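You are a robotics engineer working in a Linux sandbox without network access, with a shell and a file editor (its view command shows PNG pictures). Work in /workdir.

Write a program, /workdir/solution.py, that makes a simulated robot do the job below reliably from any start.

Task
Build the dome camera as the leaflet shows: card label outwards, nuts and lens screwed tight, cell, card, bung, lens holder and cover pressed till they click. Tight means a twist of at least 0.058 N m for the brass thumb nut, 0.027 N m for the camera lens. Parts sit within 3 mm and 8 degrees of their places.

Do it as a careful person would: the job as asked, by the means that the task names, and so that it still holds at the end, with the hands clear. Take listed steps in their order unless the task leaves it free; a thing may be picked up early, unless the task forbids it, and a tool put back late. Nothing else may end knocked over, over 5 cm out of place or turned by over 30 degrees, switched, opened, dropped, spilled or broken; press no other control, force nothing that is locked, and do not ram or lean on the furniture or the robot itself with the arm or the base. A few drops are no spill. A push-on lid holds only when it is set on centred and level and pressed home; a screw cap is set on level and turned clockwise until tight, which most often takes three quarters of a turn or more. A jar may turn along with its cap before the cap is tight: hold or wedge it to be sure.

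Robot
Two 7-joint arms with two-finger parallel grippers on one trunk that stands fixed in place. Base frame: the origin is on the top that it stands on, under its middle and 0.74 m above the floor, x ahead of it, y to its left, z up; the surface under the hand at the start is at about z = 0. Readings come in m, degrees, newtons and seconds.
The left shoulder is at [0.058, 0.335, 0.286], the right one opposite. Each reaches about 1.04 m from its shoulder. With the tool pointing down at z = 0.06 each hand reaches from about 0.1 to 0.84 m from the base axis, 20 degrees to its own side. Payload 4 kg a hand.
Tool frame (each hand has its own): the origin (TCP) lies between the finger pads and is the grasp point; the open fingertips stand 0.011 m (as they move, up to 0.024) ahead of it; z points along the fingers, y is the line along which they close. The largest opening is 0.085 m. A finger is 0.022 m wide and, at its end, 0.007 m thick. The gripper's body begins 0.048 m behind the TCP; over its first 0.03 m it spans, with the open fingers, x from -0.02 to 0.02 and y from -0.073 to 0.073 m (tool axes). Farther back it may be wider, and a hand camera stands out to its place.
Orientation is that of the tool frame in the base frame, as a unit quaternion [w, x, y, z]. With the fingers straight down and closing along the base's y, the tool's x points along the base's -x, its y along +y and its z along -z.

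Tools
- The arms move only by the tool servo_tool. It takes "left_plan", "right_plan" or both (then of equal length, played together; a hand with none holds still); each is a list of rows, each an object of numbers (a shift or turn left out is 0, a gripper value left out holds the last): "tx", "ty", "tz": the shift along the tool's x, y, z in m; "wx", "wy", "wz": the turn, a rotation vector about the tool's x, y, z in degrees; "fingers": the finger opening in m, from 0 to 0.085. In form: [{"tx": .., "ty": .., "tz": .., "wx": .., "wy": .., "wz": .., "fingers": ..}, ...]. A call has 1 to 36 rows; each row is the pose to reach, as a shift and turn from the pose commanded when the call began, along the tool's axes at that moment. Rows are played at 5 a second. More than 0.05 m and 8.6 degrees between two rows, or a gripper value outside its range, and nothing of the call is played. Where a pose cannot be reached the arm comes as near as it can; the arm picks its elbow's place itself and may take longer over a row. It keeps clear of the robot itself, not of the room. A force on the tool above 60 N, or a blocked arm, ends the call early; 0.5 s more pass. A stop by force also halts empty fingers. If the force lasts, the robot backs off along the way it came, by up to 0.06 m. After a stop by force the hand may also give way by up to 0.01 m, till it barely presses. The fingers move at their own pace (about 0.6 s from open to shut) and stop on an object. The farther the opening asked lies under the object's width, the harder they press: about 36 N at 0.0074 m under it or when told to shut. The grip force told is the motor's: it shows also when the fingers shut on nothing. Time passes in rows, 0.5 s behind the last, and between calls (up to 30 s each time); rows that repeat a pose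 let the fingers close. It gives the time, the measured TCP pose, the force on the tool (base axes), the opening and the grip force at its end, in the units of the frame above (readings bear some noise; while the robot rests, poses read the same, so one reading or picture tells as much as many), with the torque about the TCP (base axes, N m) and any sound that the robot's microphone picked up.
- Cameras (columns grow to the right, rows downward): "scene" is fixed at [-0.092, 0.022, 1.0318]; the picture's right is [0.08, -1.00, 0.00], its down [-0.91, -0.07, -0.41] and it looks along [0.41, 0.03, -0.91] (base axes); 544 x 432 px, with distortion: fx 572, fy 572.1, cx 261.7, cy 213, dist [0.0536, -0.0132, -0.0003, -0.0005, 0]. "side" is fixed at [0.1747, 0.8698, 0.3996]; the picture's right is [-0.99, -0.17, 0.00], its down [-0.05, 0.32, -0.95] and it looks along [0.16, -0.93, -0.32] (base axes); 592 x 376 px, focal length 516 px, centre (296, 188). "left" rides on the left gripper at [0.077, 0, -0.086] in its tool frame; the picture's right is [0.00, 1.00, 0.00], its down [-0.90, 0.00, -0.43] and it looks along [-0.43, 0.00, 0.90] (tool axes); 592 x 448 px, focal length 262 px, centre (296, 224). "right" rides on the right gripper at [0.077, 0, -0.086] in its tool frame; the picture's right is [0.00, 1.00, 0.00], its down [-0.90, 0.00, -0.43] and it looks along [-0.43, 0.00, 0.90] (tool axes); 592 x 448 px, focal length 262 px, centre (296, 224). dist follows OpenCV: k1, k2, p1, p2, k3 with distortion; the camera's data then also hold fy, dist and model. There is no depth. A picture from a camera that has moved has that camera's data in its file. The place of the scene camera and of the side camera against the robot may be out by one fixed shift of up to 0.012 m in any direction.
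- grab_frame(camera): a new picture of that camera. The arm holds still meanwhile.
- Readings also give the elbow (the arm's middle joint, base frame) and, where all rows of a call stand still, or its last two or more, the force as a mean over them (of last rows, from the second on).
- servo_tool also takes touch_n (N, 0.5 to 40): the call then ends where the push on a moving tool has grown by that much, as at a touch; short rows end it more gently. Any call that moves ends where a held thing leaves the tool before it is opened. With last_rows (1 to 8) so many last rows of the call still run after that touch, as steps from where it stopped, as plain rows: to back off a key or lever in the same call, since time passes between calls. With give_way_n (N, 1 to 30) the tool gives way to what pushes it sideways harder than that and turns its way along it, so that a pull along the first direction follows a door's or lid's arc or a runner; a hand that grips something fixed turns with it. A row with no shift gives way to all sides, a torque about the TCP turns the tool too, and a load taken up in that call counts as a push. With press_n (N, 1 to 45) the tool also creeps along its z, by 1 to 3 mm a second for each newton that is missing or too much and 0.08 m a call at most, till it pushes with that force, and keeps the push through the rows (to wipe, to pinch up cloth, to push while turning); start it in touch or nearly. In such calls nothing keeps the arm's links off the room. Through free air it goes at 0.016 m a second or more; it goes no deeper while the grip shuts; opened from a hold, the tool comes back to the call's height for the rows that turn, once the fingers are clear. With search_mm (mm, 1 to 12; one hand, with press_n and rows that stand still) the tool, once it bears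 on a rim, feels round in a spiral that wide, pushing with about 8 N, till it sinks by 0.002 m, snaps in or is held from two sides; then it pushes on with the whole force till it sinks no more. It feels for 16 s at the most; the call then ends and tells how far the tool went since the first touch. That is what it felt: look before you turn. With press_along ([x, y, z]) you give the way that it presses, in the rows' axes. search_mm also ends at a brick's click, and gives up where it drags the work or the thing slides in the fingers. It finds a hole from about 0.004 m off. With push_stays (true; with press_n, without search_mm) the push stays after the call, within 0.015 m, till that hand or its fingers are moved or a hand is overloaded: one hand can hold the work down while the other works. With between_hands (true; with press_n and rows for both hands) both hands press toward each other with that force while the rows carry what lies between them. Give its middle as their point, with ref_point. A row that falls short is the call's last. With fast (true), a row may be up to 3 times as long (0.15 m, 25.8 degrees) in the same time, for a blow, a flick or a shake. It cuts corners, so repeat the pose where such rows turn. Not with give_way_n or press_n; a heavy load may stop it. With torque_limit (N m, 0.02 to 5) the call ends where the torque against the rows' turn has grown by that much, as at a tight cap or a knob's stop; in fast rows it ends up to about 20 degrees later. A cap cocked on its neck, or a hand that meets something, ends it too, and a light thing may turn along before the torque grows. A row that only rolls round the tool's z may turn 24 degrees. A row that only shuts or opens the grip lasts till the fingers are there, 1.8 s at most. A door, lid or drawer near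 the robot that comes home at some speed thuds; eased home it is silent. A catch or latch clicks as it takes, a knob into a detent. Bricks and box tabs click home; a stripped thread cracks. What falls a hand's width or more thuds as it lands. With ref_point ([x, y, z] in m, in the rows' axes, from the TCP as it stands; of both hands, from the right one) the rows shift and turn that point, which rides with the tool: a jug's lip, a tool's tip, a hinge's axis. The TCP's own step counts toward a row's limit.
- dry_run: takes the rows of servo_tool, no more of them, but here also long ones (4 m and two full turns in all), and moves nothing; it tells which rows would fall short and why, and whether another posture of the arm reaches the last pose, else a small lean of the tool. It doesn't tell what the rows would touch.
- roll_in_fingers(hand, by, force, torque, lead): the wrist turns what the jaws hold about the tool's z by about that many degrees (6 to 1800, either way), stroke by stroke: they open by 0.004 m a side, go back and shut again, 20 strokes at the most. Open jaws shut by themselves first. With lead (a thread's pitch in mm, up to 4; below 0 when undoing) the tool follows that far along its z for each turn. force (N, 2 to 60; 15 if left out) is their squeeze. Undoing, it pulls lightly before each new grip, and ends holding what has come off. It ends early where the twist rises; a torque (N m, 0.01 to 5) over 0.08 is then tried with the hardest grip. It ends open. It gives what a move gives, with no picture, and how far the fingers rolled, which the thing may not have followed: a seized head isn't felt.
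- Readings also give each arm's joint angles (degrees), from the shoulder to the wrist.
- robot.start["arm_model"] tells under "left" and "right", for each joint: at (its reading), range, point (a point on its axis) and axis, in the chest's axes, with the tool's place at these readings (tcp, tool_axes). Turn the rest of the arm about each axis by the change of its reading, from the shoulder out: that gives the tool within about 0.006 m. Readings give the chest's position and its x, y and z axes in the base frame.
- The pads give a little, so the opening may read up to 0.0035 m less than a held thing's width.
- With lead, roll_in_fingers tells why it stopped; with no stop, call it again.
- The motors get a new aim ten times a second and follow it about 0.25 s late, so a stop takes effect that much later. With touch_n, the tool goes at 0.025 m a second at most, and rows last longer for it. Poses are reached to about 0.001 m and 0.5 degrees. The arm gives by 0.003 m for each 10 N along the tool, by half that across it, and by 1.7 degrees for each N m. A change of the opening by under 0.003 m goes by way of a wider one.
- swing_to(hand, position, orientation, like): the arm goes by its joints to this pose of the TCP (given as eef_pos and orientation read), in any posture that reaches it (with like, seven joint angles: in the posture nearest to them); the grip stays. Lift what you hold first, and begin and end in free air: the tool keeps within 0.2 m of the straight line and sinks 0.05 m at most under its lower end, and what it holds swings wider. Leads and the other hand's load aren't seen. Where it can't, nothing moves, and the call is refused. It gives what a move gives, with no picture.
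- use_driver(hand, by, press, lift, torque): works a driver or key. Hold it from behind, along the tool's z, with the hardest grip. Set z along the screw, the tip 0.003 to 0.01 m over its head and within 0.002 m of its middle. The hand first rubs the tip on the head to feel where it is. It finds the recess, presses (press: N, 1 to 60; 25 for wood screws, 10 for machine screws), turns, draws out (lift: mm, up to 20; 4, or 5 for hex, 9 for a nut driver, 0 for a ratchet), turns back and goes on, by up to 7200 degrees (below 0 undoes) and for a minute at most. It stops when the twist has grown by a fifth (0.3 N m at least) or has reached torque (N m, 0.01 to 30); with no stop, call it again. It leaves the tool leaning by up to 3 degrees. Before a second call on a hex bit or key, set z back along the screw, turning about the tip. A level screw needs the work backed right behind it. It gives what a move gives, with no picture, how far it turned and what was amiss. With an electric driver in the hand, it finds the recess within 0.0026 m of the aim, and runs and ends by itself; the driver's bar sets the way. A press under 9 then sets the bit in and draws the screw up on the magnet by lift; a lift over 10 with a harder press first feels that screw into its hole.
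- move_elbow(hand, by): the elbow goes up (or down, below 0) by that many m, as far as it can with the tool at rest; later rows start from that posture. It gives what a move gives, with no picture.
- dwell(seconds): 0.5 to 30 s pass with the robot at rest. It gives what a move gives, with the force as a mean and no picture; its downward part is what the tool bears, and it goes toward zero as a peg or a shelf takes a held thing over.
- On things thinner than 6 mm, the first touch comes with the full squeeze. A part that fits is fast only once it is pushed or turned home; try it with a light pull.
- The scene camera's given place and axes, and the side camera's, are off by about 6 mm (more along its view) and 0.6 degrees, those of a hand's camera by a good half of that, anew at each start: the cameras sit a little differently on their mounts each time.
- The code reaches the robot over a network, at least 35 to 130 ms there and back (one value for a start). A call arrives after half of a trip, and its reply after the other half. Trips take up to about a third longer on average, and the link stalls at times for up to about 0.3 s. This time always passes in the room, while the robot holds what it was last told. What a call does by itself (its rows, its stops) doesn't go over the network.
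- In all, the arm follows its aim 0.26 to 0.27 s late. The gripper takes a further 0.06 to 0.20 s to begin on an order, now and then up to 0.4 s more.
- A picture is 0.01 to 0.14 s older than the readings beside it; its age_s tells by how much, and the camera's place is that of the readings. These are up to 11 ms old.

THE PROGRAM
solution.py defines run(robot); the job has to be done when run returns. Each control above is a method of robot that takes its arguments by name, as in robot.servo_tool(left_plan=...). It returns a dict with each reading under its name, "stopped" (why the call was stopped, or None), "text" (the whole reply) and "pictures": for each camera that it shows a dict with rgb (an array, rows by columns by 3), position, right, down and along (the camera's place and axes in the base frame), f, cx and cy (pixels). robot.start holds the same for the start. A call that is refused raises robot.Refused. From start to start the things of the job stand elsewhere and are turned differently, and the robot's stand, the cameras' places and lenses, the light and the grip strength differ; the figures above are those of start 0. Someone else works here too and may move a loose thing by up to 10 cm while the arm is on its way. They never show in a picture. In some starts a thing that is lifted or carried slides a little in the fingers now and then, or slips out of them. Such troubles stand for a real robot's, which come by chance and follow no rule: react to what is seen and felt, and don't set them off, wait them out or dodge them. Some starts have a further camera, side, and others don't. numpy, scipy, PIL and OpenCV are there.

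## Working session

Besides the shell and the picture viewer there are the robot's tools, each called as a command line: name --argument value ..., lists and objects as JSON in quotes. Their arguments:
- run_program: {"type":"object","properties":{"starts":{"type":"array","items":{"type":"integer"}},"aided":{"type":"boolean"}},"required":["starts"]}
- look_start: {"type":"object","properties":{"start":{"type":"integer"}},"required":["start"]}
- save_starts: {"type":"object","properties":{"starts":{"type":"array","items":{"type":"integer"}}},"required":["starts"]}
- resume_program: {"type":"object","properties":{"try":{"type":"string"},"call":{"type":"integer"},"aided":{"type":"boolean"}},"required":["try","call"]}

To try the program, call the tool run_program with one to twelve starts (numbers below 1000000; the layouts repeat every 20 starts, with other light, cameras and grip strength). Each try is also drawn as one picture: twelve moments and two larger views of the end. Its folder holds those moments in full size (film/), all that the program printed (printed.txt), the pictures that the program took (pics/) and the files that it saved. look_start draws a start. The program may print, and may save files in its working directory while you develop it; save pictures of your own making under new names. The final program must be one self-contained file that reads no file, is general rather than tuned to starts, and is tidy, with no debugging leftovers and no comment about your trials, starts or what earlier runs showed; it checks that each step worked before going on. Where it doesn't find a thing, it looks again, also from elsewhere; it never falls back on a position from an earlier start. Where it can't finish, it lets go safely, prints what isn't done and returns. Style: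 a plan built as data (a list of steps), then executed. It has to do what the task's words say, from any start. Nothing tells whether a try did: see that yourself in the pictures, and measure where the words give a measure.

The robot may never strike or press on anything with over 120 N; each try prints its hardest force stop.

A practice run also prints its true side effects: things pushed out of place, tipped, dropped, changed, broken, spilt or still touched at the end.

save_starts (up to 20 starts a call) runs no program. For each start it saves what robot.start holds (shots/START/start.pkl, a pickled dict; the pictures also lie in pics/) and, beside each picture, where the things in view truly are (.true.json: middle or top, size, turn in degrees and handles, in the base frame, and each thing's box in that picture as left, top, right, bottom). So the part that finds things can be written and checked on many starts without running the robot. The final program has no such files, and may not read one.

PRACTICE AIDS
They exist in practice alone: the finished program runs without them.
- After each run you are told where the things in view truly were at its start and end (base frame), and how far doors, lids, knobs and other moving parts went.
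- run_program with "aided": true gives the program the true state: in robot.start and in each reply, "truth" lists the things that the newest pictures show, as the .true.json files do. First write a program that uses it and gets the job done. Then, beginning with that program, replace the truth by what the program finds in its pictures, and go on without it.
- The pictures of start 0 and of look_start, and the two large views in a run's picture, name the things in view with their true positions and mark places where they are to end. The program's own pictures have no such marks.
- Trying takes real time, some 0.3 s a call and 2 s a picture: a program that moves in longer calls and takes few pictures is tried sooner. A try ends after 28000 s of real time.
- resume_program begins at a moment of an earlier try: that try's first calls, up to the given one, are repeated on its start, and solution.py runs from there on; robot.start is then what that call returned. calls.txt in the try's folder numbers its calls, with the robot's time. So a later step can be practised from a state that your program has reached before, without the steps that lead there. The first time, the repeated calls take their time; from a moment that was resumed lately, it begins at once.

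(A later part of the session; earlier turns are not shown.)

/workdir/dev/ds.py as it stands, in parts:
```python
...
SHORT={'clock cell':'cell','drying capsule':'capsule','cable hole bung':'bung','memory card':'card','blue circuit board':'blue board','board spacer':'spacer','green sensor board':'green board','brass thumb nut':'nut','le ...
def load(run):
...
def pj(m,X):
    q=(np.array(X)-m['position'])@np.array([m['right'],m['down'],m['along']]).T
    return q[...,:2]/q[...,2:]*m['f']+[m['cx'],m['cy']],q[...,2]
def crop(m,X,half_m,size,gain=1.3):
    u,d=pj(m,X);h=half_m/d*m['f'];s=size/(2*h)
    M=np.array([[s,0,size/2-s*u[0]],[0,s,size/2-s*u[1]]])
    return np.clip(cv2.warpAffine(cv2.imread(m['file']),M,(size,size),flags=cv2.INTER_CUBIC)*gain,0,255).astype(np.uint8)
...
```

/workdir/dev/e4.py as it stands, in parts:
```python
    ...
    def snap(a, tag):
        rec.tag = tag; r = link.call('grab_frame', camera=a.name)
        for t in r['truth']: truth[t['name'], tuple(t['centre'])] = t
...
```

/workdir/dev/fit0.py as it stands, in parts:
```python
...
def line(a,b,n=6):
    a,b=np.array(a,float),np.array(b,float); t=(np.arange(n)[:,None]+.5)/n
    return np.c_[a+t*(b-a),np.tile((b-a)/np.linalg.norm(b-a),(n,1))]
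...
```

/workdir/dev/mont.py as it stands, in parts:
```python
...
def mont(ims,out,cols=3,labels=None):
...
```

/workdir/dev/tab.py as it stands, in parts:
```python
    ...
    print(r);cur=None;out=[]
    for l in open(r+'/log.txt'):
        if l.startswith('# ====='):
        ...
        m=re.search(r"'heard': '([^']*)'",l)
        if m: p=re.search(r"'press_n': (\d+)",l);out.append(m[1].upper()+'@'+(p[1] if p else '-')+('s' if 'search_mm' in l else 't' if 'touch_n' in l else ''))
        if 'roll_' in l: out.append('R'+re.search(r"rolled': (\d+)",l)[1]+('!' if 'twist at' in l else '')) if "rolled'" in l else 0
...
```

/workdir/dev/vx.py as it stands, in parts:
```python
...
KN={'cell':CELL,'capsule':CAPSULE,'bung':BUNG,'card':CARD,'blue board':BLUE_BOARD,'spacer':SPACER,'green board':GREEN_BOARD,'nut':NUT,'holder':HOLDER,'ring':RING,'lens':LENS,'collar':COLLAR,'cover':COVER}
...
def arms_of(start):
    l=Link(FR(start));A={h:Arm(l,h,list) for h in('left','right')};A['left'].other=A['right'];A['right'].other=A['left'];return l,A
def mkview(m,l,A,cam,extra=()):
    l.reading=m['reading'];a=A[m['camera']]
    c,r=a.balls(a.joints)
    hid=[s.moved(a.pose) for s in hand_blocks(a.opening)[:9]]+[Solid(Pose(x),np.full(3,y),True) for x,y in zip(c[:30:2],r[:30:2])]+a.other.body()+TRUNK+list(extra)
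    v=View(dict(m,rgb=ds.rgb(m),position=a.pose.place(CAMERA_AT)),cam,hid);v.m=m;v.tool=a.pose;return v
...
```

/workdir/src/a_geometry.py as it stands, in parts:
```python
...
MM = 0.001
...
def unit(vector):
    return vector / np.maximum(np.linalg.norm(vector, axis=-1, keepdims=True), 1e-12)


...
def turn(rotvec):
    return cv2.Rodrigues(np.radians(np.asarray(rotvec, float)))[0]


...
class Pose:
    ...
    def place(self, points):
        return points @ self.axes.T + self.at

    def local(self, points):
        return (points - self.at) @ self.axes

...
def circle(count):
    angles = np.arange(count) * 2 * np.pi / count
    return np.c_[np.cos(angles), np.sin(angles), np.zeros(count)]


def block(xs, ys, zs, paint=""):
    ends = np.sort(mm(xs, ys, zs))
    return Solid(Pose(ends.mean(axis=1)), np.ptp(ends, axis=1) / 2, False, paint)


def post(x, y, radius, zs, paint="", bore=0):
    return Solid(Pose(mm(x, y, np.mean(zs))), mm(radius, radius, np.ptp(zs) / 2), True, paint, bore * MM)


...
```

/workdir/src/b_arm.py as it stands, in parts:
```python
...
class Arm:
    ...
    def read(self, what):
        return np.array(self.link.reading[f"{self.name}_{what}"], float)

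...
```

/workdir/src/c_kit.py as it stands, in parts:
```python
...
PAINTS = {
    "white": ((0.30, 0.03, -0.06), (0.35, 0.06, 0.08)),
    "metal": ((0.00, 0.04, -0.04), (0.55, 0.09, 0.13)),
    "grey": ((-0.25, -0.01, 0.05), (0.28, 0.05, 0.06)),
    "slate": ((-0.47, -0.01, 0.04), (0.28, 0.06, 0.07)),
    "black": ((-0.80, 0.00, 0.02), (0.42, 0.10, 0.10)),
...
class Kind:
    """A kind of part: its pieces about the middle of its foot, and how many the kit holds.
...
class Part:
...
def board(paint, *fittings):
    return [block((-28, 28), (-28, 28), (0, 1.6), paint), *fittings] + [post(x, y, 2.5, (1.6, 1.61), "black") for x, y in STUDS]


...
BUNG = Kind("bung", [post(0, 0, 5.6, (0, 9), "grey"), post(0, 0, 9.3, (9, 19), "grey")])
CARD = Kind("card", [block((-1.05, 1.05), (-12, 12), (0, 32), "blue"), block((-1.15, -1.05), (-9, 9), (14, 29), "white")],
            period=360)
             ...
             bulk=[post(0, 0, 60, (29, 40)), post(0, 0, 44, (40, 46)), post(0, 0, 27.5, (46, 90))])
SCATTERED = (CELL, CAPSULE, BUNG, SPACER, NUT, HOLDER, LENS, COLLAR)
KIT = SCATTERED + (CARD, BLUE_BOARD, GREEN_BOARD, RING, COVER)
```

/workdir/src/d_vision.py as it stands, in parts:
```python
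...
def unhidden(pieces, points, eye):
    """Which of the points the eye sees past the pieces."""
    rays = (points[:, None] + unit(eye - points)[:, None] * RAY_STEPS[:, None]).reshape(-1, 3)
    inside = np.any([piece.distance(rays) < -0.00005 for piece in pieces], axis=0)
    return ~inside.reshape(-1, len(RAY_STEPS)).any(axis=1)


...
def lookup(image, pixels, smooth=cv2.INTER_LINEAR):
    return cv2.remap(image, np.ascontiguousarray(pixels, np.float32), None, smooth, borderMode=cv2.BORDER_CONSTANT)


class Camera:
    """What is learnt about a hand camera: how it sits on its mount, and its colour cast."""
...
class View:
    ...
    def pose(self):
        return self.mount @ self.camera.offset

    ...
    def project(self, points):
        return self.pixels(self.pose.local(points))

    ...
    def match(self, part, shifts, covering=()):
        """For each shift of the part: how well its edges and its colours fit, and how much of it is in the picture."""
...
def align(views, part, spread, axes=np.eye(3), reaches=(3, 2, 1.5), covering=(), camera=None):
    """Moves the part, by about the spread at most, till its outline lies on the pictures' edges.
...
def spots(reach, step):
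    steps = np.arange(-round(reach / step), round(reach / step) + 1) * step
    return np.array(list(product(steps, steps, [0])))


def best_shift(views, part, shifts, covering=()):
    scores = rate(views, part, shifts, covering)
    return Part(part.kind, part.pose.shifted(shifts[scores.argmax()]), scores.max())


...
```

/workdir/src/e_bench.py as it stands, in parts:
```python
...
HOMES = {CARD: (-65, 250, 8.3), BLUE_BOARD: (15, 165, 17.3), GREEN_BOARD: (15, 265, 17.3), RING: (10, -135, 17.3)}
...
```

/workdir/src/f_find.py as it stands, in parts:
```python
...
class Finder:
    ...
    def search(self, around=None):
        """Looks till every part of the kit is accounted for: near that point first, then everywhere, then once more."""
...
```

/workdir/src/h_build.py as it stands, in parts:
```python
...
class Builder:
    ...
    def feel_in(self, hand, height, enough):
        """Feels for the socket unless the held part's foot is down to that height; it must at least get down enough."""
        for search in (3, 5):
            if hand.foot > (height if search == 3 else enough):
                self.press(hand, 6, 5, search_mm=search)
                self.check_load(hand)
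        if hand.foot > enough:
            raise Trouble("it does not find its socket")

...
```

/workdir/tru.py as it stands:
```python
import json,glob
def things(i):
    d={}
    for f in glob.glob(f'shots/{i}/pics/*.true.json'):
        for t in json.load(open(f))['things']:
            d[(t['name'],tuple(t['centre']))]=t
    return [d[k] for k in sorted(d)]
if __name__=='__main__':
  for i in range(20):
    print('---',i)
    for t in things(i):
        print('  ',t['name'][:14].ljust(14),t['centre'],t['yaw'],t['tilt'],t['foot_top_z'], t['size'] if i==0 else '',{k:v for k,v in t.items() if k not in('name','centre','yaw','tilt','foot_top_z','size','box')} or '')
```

```bash
cd /workdir
cd dev && cat > c1.py <<'E'
from ds import *
out=[];lab=[]
for run in sorted(glob.glob('/workdir/runs/011_*')):
    s,ms=load(run)
    for m in ms:
        for t in m['truth'] or []:
            if t['name']=='memory card':
                X=np.array(t['centre']);u,d=pj(m,X);v=np.array(m['position'])-X;v/=np.linalg.norm(v)
                if 20<u[0]<570 and 20<u[1]<330 and d>0 and t['tilt']<10 and v[0]>.5: out.append((np.linalg.norm(np.array(m['position'])-X)/v[0],run[-2:],m,X))
out.sort(key=lambda t:t[0]);out=out[:6]
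ims=[crop(m,X,.025,200,1.5) for _,_,m,X in out];lab=['%s %d'%(r,m['call']) for _,r,m,X in out]
for run,X,a,b in(('011_start9',(295,99,9),310,400),('011_start2',(253,228,27),270,290)):
    s,ms=load('/workdir/runs/'+run);X=np.array(X)/1e3
    c=sorted([(float(pj(m,X)[1]),m['call'],m) for m in ms if a<=m['call']<=b and pj(m,X)[1]>.03 and 20<pj(m,X)[0][0]<570 and 20<pj(m,X)[0][1]<400],key=lambda t:t[:2])[:3]
    ims+=[crop(m,X,.03,200,1.5) for _,_,m in c];lab+=['%d d%.0f'%(k,d*1e3) for d,k,m in c]
mont(ims,'/tmp/a.png',6,lab)
E
python c1.py; cd ..; ./lg 011_start9 "^309 " 30 170 "PIC|dwell|servo|swing|# travel"; python - <<'E'
import sys;sys.path.insert(0,'/workdir')
from tru import things
import numpy as np
for i in range(20):
    T=things(i);r=[t for t in T if t['name'].startswith('night')][0]['centre'];b=np.array([r[0]-.01,r[1]+.135])
    for t in T:
        for s in ((8,-200),(-65,305)):
            if np.linalg.norm(np.array(t['centre'][:2])-b-np.array(s)/1e3)<.03: print(i,t['name'],s,np.array(t['centre'][:2])-b,t['foot_top_z'])
print({t['name']:t['size'] for t in things(0)})
E
```

```text
# TROUBLE in travel : the right arm did not get through: S8: the held thing left the tool
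# TROUBLE in fit : the right arm did not get through: S8: the held thing left the tool
# identify 2 views: card [266.1 -27.4 30. ] tilt 0 yaw 15.0 s 0.08 ERR [ -28.9 -126.4 21. ] true tilt 90 yaw -91 cpu 0.7
# scout 1 cpu 0.1
# identify 2 views: card [ 202.2 -143.9 16. ] tilt 0 yaw -172.1 s 0.23 ERR [ -92.8 -242.9 7. ] true tilt 90 yaw -91 cpu 0.1
# search missing []
# cpu 8.4
# identify 2 views: card [ 197.6 -140.5 14.9] tilt 25 yaw -179.1 s 0.28 ERR [ -97.4 -239.5 5.9] true tilt 90 yaw -91 cpu 1.2
# to_seat None cpu 0.0
# to_mat left grasp [ 188.7 -140.6 30.6] yaw -179 tilt 5 goal [-78.8 90. 8. ] yaw 180 cpu 0.6
# shift_of [0. 0. 0.] score 0.00 ERR [ -97.4 -239.5 5.9] true tilt 90 yaw -91 cpu 0.0
# TROUBLE in pick : it is not between the fingers
# identify 2 views: card [ 202.7 -133.7 16. ] tilt 0 yaw -180.0 s 0.28 ERR [ -92.3 -232.7 7. ] true tilt 90 yaw -91 cpu 0.9
# to_seat left grasp [ 202.7 -133.7 44.3] yaw 90 tilt 0 goal [-46.6 0. 16. ] yaw 0 cpu 0.1
# shift_of [0. 0. 0.] score 0.45 ERR [ -92.3 -232.7 7. ] true tilt 90 yaw -91 cpu 0.0
# TROUBLE in pick : it is not between the fingers
# identify 2 views: card [ 203.7 -130.7 16. ] tilt 0 yaw -179.1 s 0.30 ERR [ -91.3 -229.7 7. ] true tilt 90 yaw -91 cpu 0.0
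# to_seat left grasp [ 203.7 -130.7 44.3] yaw -89 tilt 0 goal [-46.6 0. 16. ] yaw 0 cpu 0.0
# shift_of [0. 0. 0.] score 0.22 ERR [ -91.3 -229.7 7. ] true tilt 90 yaw -91 cpu 0.0
# TROUBLE in pick : it is not between the fingers
# identify 2 views: card [ 207.1 -125.6 18.4] tilt 25 yaw 177.2 s 0.28 ERR [ -87.9 -224.6 9.4] true tilt 90 yaw -91 cpu 1.6
# to_seat None cpu 0.0
# to_mat left grasp [ 204.9 -132.3 40.4] yaw 177 tilt 25 goal [-78.8 -90. 8. ] yaw 180 cpu 0.4
# shift_of [0. 0. 0.] score 0.01 ERR [ -87.9 -224.6 9.4] true tilt 90 yaw -91 cpu 0.0
# TROUBLE in pick : it is not between the fingers
# identify 2 views: card [ 212.3 -122. 27.8] tilt 25 yaw 177.8 s 0.34 ERR [ -82.7 -221. 18.8] true tilt 90 yaw -91 cpu 0.1
# to_seat None cpu 0.0
# to_mat right grasp [ 214.8 -124. 41. ] yaw 178 tilt 25 goal [-78.8 90. 8. ] yaw 180 cpu 0.4
# shift_of [0. 0. 0.] score 0.00 ERR [ -82.7 -221. 18.8] true tilt 90 yaw -91 cpu 0.0
# TROUBLE in pick : it is not between the fingers
{'blue circuit board': [0.056, 0.056, 0.011], 'board spacer': [0.012, 0.012, 0.012], 'brass thumb nut': [0.014, 0.013, 0.01], 'cable hole bung': [0.019, 0.019, 0.019], 'camera lens': [0.02, 0.02, 0.021], 'clock cell': [0.014, 0.014, 0.026], 'drying capsule': [0.013, 0.013, 0.024], 'green sensor board': [0.056, 0.056, 0.006], 'lens collar': [0.031, 0.031, 0.018], 'lens holder': [0.02, 0.02, 0.02], 'memory card': [0.024, 0.002, 0.032], 'night lamp ring': [0.05, 0.05, 0.006]}
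```

View /tmp/a.png

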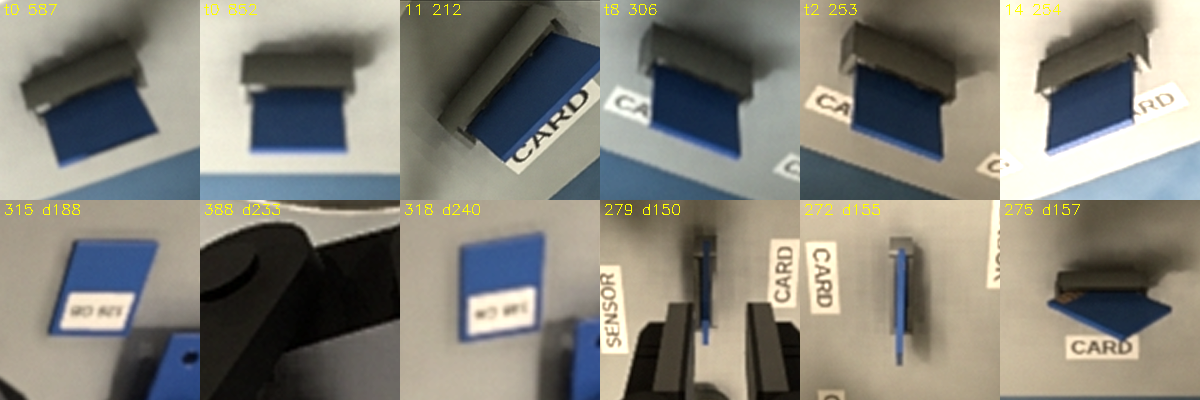

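```bash
cd /workdir && cat > dev/ins.py <<'E'
# ins.py GLOB : one line per insertion
import sys,glob,re,collections
rows=collections.defaultdict(list)
for f in sorted(glob.glob('/workdir/runs/'+sys.argv[1]+'/log.txt')):
    run=f.split('/')[-2].split('start')[1];kind=None;cur=None;last=''
    for l in open(f):
        if l.startswith('# === STEP'): kind=l.split()[4];cur=None
        elif l.startswith('# lower') and kind:
            cur=[run+':',re.search(r'foot (\S+)',l)[1]+('*' if 'snap' in l else '')];rows[kind].append(cur)
        elif l.startswith('# press') and cur is not None:
            m=re.search(r"'press_n': (\d+)",last);s='search_mm' in last
            if m[1]=='1': continue
            tag=('S' if s else 'p')+m[1]
            if s: tag+='(%s)'%('ok' if 'it sank' in last else re.sub(r'.*hand\): ','',last)[:25])
            cur.append(tag+'>'+re.search(r'foot (\S+)',l)[1]+('*' if "'snap" in last else '')+('!' if "pop" in last else ''))
        elif l.startswith('# TROUBLE') and cur is not None and 'fit' not in l[:18]: cur.append('T:'+l.split(':')[1].strip()[:18]);cur=None
        elif l.startswith('# pick'): cur=None
        if not l.startswith('#'): last=l
for k,v in rows.items():
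    if len(sys.argv)<3 or k in sys.argv[2:]: print(k,' | '.join(' '.join(c) for c in v))
E
python dev/ins.py '011_*'
```

```text
cell 0: 8.0 | 0: 19.5 S6(ok)>14.9* | 1: 20.1 S6(ok)>15.2* | 11: 20.5 S6(ok)>15.5* | 14: 20.1 S6(ok)>15.2* | 2: 22.9 S6(ok)>15.1* | 4: 23.0 S6(ok)>15.1* | 8: 22.6 S6(ok)>14.6* | 9: 8.2 | 9: 23.0 S6(ok)>14.3*
capsule 0: 14.2 | 1: 14.0 | 11: 8.1* | 11: 12.5 | 14: 22.5 S6(ok)>13.6 | 2: 13.4 | 4: 14.2 | 8: 13.5 | 9: 22.7 S6(ok)>13.5
bung 0: 22.9 S6(ok)>18.7 p8>18.5 p13>16.0* | 1: 22.8 S6(ok)>18.2 p8>18.1 p13>15.9* | 11: 21.0 S6(ok)>18.2 p8>17.9 p13>15.4* | 14: 8.1 | 14: 21.3 S6(ok)>17.0* | 2: 21.3 S6(ok)>18.0 p8>17.5 p13>14.6* | 4: 7.5 | 4: 21.3 S6(ok)>17.9 p8>16.4* | 8: 23.6 S6(ok)>18.9 p8>18.5 p13>15.3* | 9: 22.8 S6(ok)>19.0 p8>18.7 p13>15.4*
card 0: 22.9 S6(ok)>15.6* | 1: 20.9 S6(ok)>15.8* | 11: 21.0 S6(ok)>15.9* | 14: 21.2 S6(ok)>15.5* | 2: 19.2 S6(ok)>15.2 p8>14.7 p13>14.3 p18>14.1 | 4: 21.8 S6(ok)>16.0* | 8: 20.5 S6(ok)>15.7*
blue 0: 24.0 S6(907 t1613 servo r 5 {'pre)>19.6 T:it is not seen in  | 1: 20.6 | 11: 20.2 | 14: 24.0 S6(307 t549 servo r 5 {'pres)>20.1 | 4: 20.4 | 8: 20.2
spacer 1: 8.2 | 1: 19.9 | 1: 41.2 S6(ok)>20.4 | 1: 20.6 | 11: 41.5 S6(ok)>19.9 | 11: 20.2 | 11: 20.5 | 14: 36.3 S6(ok)>20.2 | 14: 7.8 | 14: 41.7 S6(ok)>20.1 | 14: 20.8 | 4: 8.2 | 4: 41.2 S6(ok)>20.2 | 4: 20.7 | 4: 20.7 | 8: 21.7 | 8: 20.3 | 8: 21.5
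green 1: 34.9 | 11: 33.8 | 4: 34.4 | 8: 34.1
nut 1: 39.1 S6(420 t703 servo l 5 {'pres)>38.7 p2>38.7 | 1: 8.0 | 1: 39.1 S6(485 t975 servo l 5 {'pres)>38.6 p2>38.6 | 1: 39.3 S6(ok)>39.1 p2>39.1 | 11: 39.5 S6(ok)>39.0 p2>39.0 | 11: 39.3 S6(ok)>39.3 p2>39.2 | 11: 7.8 | 11: 39.1 S6(ok)>38.4 p2>38.4 | 4: 39.1 S6(ok)>39.0 p2>39.0 | 4: 42.6 S6(ok)>38.8 p2>38.8 | 4: 42.9 S6(ok)>39.0 p2>39.0 | 8: 39.6 S6(ok)>38.4 p2>38.4 | 8: 39.3 S6(ok)>38.7 p2>38.6
lens 1: 35.0* | 1: 50.3 S6(ok)>50.5 p2>50.3 | 11: 8.1 | 11: 35.0* | 11: 50.3 S6(ok)>49.6 p2>49.7 | 4: 34.9* | 4: 53.9 S6(ok)>50.0! p2>50.0
lamp 1: 47.3 S6(ok)>47.2! | 11: 47.4 S6(ok)>47.1! T:it is not seen in  | 11: 48.8* | 4: 47.1 S6(ok)>47.1! T:it is not seen in  | 4: 47.9 S6(ok)>47.8
collar 1: 53.3* | 11: 53.1* | 4: 53.0* T:it is not seen in  | 4: 54.2 S6(ok)>54.2
cover 1: 18.9 S6(ok)>16.9* | 11: 15.3 p8>14.2* | 4: 15.3 p8>14.3*
```

```bash
cd /workdir/dev && cat > c2.py <<'E'
# rectified top views of the home parts
from ds import *
def rect(m,c,z,half,size):
    g=(np.arange(size)+.5)/size*2*half-half
    P=np.dstack([c[0]-g[:,None]+0*g,c[1]-g[None]+0*g[:,None],np.full((size,size),z)])
    u,d=pj(m,P);im=cv2.remap(cv2.imread(m['file']),(u-.5).astype(np.float32),None,cv2.INTER_CUBIC)
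    im=np.clip(im*1.4,0,255).astype(np.uint8)
    for k in range(-30,31,10):
        p=int((k/1e3+half)/2/half*size);cv2.line(im,(p,0),(p,6),(0,0,255),1);cv2.line(im,(0,p),(6,p),(0,0,255),1)
    return im
ims=[];lab=[]
for name,z in(('green board',.0189),('blue board',.0189),('ring',.0223)):
  for run in('011_start1','011_start4','011_start11'):
    s,ms=load('/workdir/runs/'+run);c=[]
    for m in ms:
        for t in m['truth'] or []:
            if SHORT.get(t['name'])==name and t['centre'][2]<.024:
                X=np.array(t['centre']);u,d=pj(m,X);v=np.array(m['position'])-X
                if 100<u[0]<490 and 60<u[1]<250 and d>0: c.append((np.linalg.norm(v)**2/v[2],m['call'],m,X))
    _,k,m,X=min(c,key=lambda t:t[:2]);ims.append(rect(m,X,z,.035,400));lab.append('%s %d'%(run[-3:],k))
mont(ims,'/tmp/a.png',3,lab)
E
python c2.py
```

```text
(no output)
```

View /tmp/a.png

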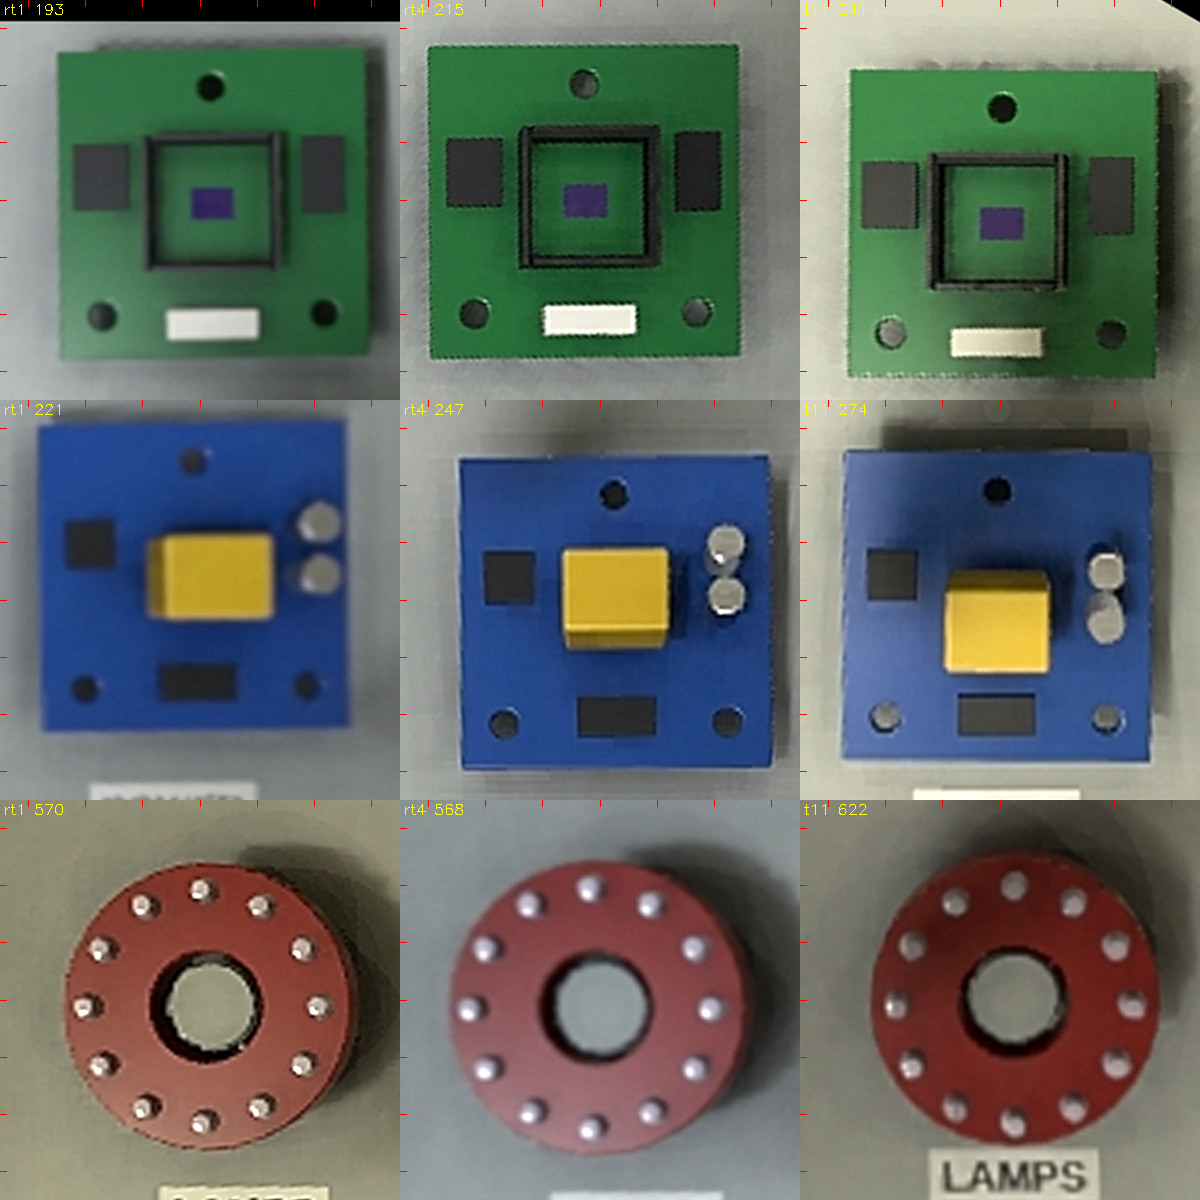

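```bash
cd /workdir && cp -r src src_old3 && python - <<'E'
p='src/c_kit.py';s=open(p).read()
a=s.index('CARD = Kind(');b=s.index('SCATTERED =')
s=s[:a]+'''CARD = Kind("card", [block((-1.05, 1.05), (-12, 12), (0, 32), "blue"), block((-1.15, -1.05), (-10, 10), (17.5, 30.5), "white"),
                     block((1.05, 1.15), (-10, 10), (0.5, 7), "brass")], period=360)
BLUE_BOARD = Kind("blue board", board("blue", block((-7, 7), (-9, 9), (1.6, 11), "yellow"),
                                      block((-22.5, -15.5), (-7, 7), (1.6, 2.8), "slate"),
                                      block((1.5, 10.5), (14.5, 23.5), (1.6, 2.8), "slate"),
                                      *(post(x, -20, 3.1, (1.6, 9), "metal") for x in (-0.5, 8.5))), period=360)
SPACER = Kind("spacer", [post(0, 0, 6, (0, 12), "white", 2.3)], 3)
GREEN_BOARD = Kind("green board", board("green", block((-25, -20), (-8, 8), (1.6, 4.6), "white"),
                                        block((-1, 11), (15, 25), (1.6, 2.8), "slate"),
                                        block((-2, 12), (-24, -16), (1.6, 2.8), "slate"),
                                        *(block(xs, ys, (1.6, 5.6), "black") for edge in ((10.5, 12.3), (-12.3, -10.5))
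                                          for xs, ys in ((edge, (-12.3, 12.3)), ((-12.3, 12.3), edge)))), period=360)
NUT = Kind("nut", [post(0, 0, 6.75, (0, 10), "brass", 2.2)], 3)
HOLDER = Kind("lens holder", [block((-10, 10), (-10, 10), (0, 12), "black"), post(0, 0, 8.6, (12, 20), "black", 6.3)],
              period=90)
RING = Kind("lamp ring", [post(0, 0, 25, (0, 5), "red", 9.5)] + [post(x, y, 2, (5, 6), "metal") for x, y, _ in circle(12) * 20.5],
            period=30)
LENS = Kind("lens", [post(0, 0, 5.8, (0, 7), "black"), post(0, 0, 9.9, (7, 20.5), "black"),
                     post(0, 0, 8.6, (20.5, 21), "metal", 7), post(0, 0, 7, (20.5, 20.9), "glass")])
COLLAR = Kind("collar", [post(0, 0, 15.5, (0, 18), "slate", 11)])
COVER = Kind("cover", [post(0, 0, 66, (0, 29), "white"), post(0, 0, 27.5, (47, 48), "slate")],
             bulk=[post(0, 0, 60, (29, 40)), post(0, 0, 44, (40, 46)), post(0, 0, 27.5, (46, 90))])
'''+s[b:]
open(p,'w').write(s)
E
cd dev && cat >> vx.py <<'E'
def dataset2(r):
    r='/workdir/runs/'+r;s,ms=load(r);l,A=arms_of(s);ck=pickle.load(open(sorted(glob.glob(r+'/ck*.pkl'))[0],'rb'));cams={}
    for h,t in zip(('left','right'),ck['hands']): cams[h]=Camera();cams[h].offset=Pose(t[0],t[1]);cams[h].cast=t[2]
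    return ms,lambda m:mkview(m,l,A,cams[m['camera']]),ck
E
cat > c3.py <<'E'
from vx import *
import collections
want=sys.argv[1:]
for name in want:
  k=KN[name];col=collections.defaultdict(list);sc=[]
  for run in sorted(glob.glob('/workdir/runs/011_*')):
    ms,mk,ck=dataset2(run.split('/')[-1]);c=[]
    for m in ms:
        for t in m['truth'] or []:
            if SHORT.get(t['name'])==name and t['tilt']<3 and t['foot_top_z'][0]<.02 and m['tag']=='close':
                X=np.array(t['centre']);u,d=pj(m,X)
                if 200<u[0]<390 and 150<u[1]<290 and 0<d<.23: c.append((m,t))
    r=[]
    for m,t in c[:2]:
        v=mk(m);p=Part(k,Pose(np.r_[t['centre'][:2],HOMES[k][2]*MM if k in HOMES else t['foot_top_z'][0]],turn(Z*(t['yaw']+90))))
        p=align([v],best_shift([v],p,spots(.002,.0005)),(1,1,0,0,0,2));e,cc,sh=v.match(p,np.zeros((1,3)))[:,0];r.append('%.2f*%.2f'%(e,cc))
        eye=p.pose.local(v.pose.at);f=np.flatnonzero(np.sum(unit(eye-k.skin)*k.normals,axis=1)>.25);f=f[unhidden(k.pieces,k.skin[f],eye)]
        cols=lookup(v.colours,v.project(p.pose.place(k.skin[f]))[None])[0]-np.outer(.6*(np.clip(k.normals[f,2],0,1)-1),np.eye(3)[0])
        for i,q in zip(f,cols): col[[n for n,w in PAINTS.items() if np.allclose(w,k.paints[i])][0]].append(q)
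    sc.append(' '.join(r))
  print(name,sc)
  for n,q in col.items(): print('   ',n,len(q),np.median(q,0).round(2),(np.ptp(np.percentile(q,[16,84],axis=0),axis=0)/2).round(2),PAINTS[n])
E
python c3.py 'green board' 'blue board' ring card holder
```

```text
green board ['0.79*0.40 0.80*0.38', '0.74*0.53 0.78*0.30', '0.76*0.54 0.81*0.39', '0.75*0.55 0.77*0.63', '0.76*0.32 0.79*0.67', '0.76*0.58 0.83*0.38', '0.77*0.52 0.81*0.35', '']
    green 98 [ 0.18 -0.69 -0.44] [0.29 0.38 0.26] ((-0.1, -0.45, -0.35), (0.4, 0.22, 0.2))
    white 259 [ 0.72 -0.03 -0.02] [0.31 0.07 0.06] ((0.3, 0.03, -0.06), (0.35, 0.06, 0.08))
    slate 252 [-0.31 -0.01  0.03] [0.22 0.02 0.02] ((-0.47, -0.01, 0.04), (0.28, 0.06, 0.07))
    black 770 [-0.37 -0.2  -0.18] [0.55 0.24 0.2 ] ((-0.8, 0.0, 0.02), (0.42, 0.1, 0.1))
blue board ['0.80*0.45 0.84*0.53', '0.81*0.46 0.76*0.61', '0.83*0.53 0.79*0.65', '0.83*0.47 0.84*0.53', '', '0.83*0.56 0.84*0.62', '0.83*0.65 0.81*0.58', '']
    blue 83 [ 0.   -0.5   0.64] [0.12 0.17 0.12] ((0.0, -0.18, 0.42), (0.4, 0.14, 0.2))
    yellow 216 [ 0.39  0.17 -1.05] [0.17 0.04 0.48] ((0.15, 0.16, -0.7), (0.45, 0.1, 0.25))
    slate 216 [-0.97 -0.01  0.08] [0.12 0.02 0.05] ((-0.47, -0.01, 0.04), (0.28, 0.06, 0.07))
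    metal 334 [0.02 0.01 0.04] [0.15 0.05 0.14] ((0.0, 0.04, -0.04), (0.55, 0.09, 0.13))
    black 432 [-0.79 -0.09  0.22] [0.36 0.09 0.16] ((-0.8, 0.0, 0.02), (0.42, 0.1, 0.1))
ring ['0.87*0.77 0.85*0.77', '0.77*0.72 0.70*0.55', '0.79*0.77 0.74*0.71', '', '0.88*0.77 0.84*0.76', '0.82*0.76 0.70*0.74', '0.48*0.72', '0.86*0.78 0.75*0.71']
    red 449 [ 0.08  0.73 -0.04] [0.23 0.28 0.08] ((-0.05, 0.9, -0.04), (0.35, 0.32, 0.12))
    metal 1872 [0.35 0.1  0.09] [0.21 0.04 0.02] ((0.0, 0.04, -0.04), (0.55, 0.09, 0.13))
card ['0.63*0.70 0.51*0.73', '0.43*0.53 -0.23*0.30', '0.57*0.59 0.59*0.72', '0.56*0.87 0.57*0.43', '0.37*0.43 0.50*0.45', '0.68*0.56 0.60*0.81', '0.47*0.46 0.51*0.40', '0.53*0.77 0.65*0.69']
    blue 306 [ 0.04 -0.15  0.29] [0.3  0.16 0.22] ((0.0, -0.18, 0.42), (0.4, 0.14, 0.2))
    white 27 [0.6  0.01 0.01] [0.11 0.01 0.02] ((0.3, 0.03, -0.06), (0.35, 0.06, 0.08))
    brass 63 [-0.26 -0.   -0.06] [0.13 0.01 0.01] ((0.0, 0.2, -0.75), (0.5, 0.11, 0.27))
holder ['', '0.62*0.71 0.54*0.53', '0.68*0.82 0.55*0.70', '', '0.59*0.54 0.59*0.83', '0.64*0.85 0.52*0.86', '0.62*0.88', '0.53*0.89 0.55*0.72']
    black 339 [-0.77 -0.01  0.03] [0.38 0.06 0.06] ((-0.8, 0.0, 0.02), (0.42, 0.1, 0.1))
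```

```bash
cd /workdir
cat > dev/sc.py <<'E'
import sys,glob,re,collections,numpy as np
T=collections.defaultdict(list);F=collections.defaultdict(list)
for f in sorted(glob.glob('/workdir/runs/'+sys.argv[1]+'/log.txt')):
    run=f.split('/')[-2].split('start')[1]
    for l in open(f):
        m=re.match(r'# identify \d views: (.*?) \[(.*?)\] tilt (\d+) yaw \S+ s (\S+) (?:ERR \[(.*?)\] true tilt (\d+))?',l)
        if m:
            ok=m[5] and np.linalg.norm(np.array(m[5].split(),float))<4 and abs(int(m[3])-int(m[6]))<12
            (T if ok else F)[m[1]].append(float(m[4]) if ok else (float(m[4]),run,'t'+m[3],np.array(m[2].split(),float).round().astype(int).tolist()))
for k in T: print(k,len(T[k]),'true min/10%/med',np.percentile(T[k],[0,10,50]).round(2),'| false',sorted(F[k],reverse=True)[:int(sys.argv[2]) if len(sys.argv)>2 else 3])
E
python dev/sc.py '011_*'; ./lg 011_start0 "^905 " 14 260 "dwell"; grep -h "^907\|^307" runs/011_start0/log.txt runs/011_start14/log.txt | grep search | cut -c200-520
```

```text
spacer 21 true min/10%/med [0.52 0.64 0.7 ] | false [(0.4, '0', 't25', [331, -103, 16]), (0.34, '0', 't80', [370, -25, 14]), (0.32, '0', 't0', [397, 15, 14])]
cell 11 true min/10%/med [0.33 0.38 0.54] | false [(0.43, '0', 't25', [326, 79, 28]), (0.39, '14', 't25', [325, 178, 28]), (0.39, '14', 't25', [325, 177, 28])]
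capsule 9 true min/10%/med [0.51 0.51 0.62] | false []
bung 11 true min/10%/med [0.43 0.55 0.61] | false [(0.39, '0', 't25', [254, 344, 19]), (0.38, '0', 't25', [254, 344, 19]), (0.33, '0', 't0', [257, 338, 18])]
card 8 true min/10%/med [0.36 0.36 0.4 ] | false [(0.37, '2', 't0', [252, 226, 24]), (0.34, '9', 't25', [212, -122, 28]), (0.33, '9', 't25', [213, -126, 28])]
blue board 6 true min/10%/med [0.31 0.32 0.39] | false []
lens holder 8 true min/10%/med [0.37 0.38 0.44] | false [(0.23, '2', 't0', [327, -62, 24]), (0.23, '0', 't0', [326, -20, 24]), (0.22, '8', 't0', [330, -13, 24])]
green board 5 true min/10%/med [0.23 0.24 0.28] | false []
nut 17 true min/10%/med [0.36 0.43 0.57] | false []
lamp ring 5 true min/10%/med [0.24 0.24 0.61] | false [(0.23, '9', 't0', [327, -154, 10])]
lens 3 true min/10%/med [0.67 0.67 0.67] | false []
collar 4 true min/10%/med [0.32 0.39 0.57] | false []
905 t1592 servo r 1 p [319.7 30.7 63.6] yaw -90.3 tilt 0.0 F [-1.3, 0.0, 0.2] Tz 0.0 op 56.3 g 35 
906 t1595 servo r 16 {'touch_n': 3} p [318.9 30.5 39.9] yaw -90.3 tilt 0.0 F [0.7, -0.1, -0.1] Tz 0.0 op 56.3 g 36 S14: touch  S14: touch
# lower foot 24.0 sounds [] cpu 0.0
907 t1613 servo r 5 {'press_n': 6, 'press_along': [-0.0, -0.0, 1.0], 'search_mm': 3} p [318.1 29.5 35.5] yaw -89.9 tilt 1.2 F [-2.7, 2.2, 3.8] Tz 0.1 op 56.3 g 36 {'went': [-0.0016, -0.0009, -0.0006]} went: [-0.0016, -0.0009, -0.0006]
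# press foot 19.6 sounds [] cpu 0.0
908 t1614 servo r 6 {'press_n': 1, 'press_along': [-0.00, -0.01, 0.99]} p [318.7 28.8 35.5] yaw -90.0 tilt 1.0 F [-2.4, 2.8, -0.5] Tz 0.08 op 56.3 g 35 
# press foot 19.6 sounds [] cpu 0.0
909 t1616 servo r 2 p [320.6 26.9 35.3] yaw -90.5 tilt 1.0 F [-0.9, -0.1, 0.9] Tz 0.0 op 59.4 g 0 
910 t1617 servo r 2 p [320.2 25.6 94.4] yaw -90.7 tilt 1.1 F [0.7, 0.7, -0.7] Tz 0.03 op 59.4 g 0 
912 PIC 218 right base
# follow_base [318.5 30.7 0. ] yaw -0.45 score 0.47 cpu 0.5
913 t1620 servo r 3 p [320.7 21.5 83.6] yaw -90.5 tilt 0.1 F [0.2, 0.1, -0.3] Tz -0.01 op 85.2 g 0 
915 PIC 219 right close
916 t1625 servo r 14 p [327.8 28.7 84.4] yaw -0.3 tilt 0.4 F [-0.5, 0.4, -0.8] Tz 0.01 op 85.2 g 0 
t since the first touch': [-0.0016, -0.0009, -0.0006]} the right tool went since the first touch: [-0.0016, -0.0009, -0.0006]
4 op 56.1 g 39 j3 -4 j7 27  {'the right tool went since the first touch': [0.0007, -0.0008, -0.0003]} the right tool went since the first touch: [0.0007, -0.0008, -0.0003]
```

```bash
cd /workdir && ls && wc -l src/*
```

```text
__pycache__
build
dev
lg
lx
pics
runs
shots
solution.py
src
src_old1
src_old2
src_old3
start0
tru.py
v
  144 src/a_geometry.py
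  314 src/b_arm.py
  138 src/c_kit.py
  262 src/d_vision.py
  122 src/e_bench.py
  237 src/f_find.py
  182 src/g_plan.py
  231 src/h_build.py
 1630 total
```

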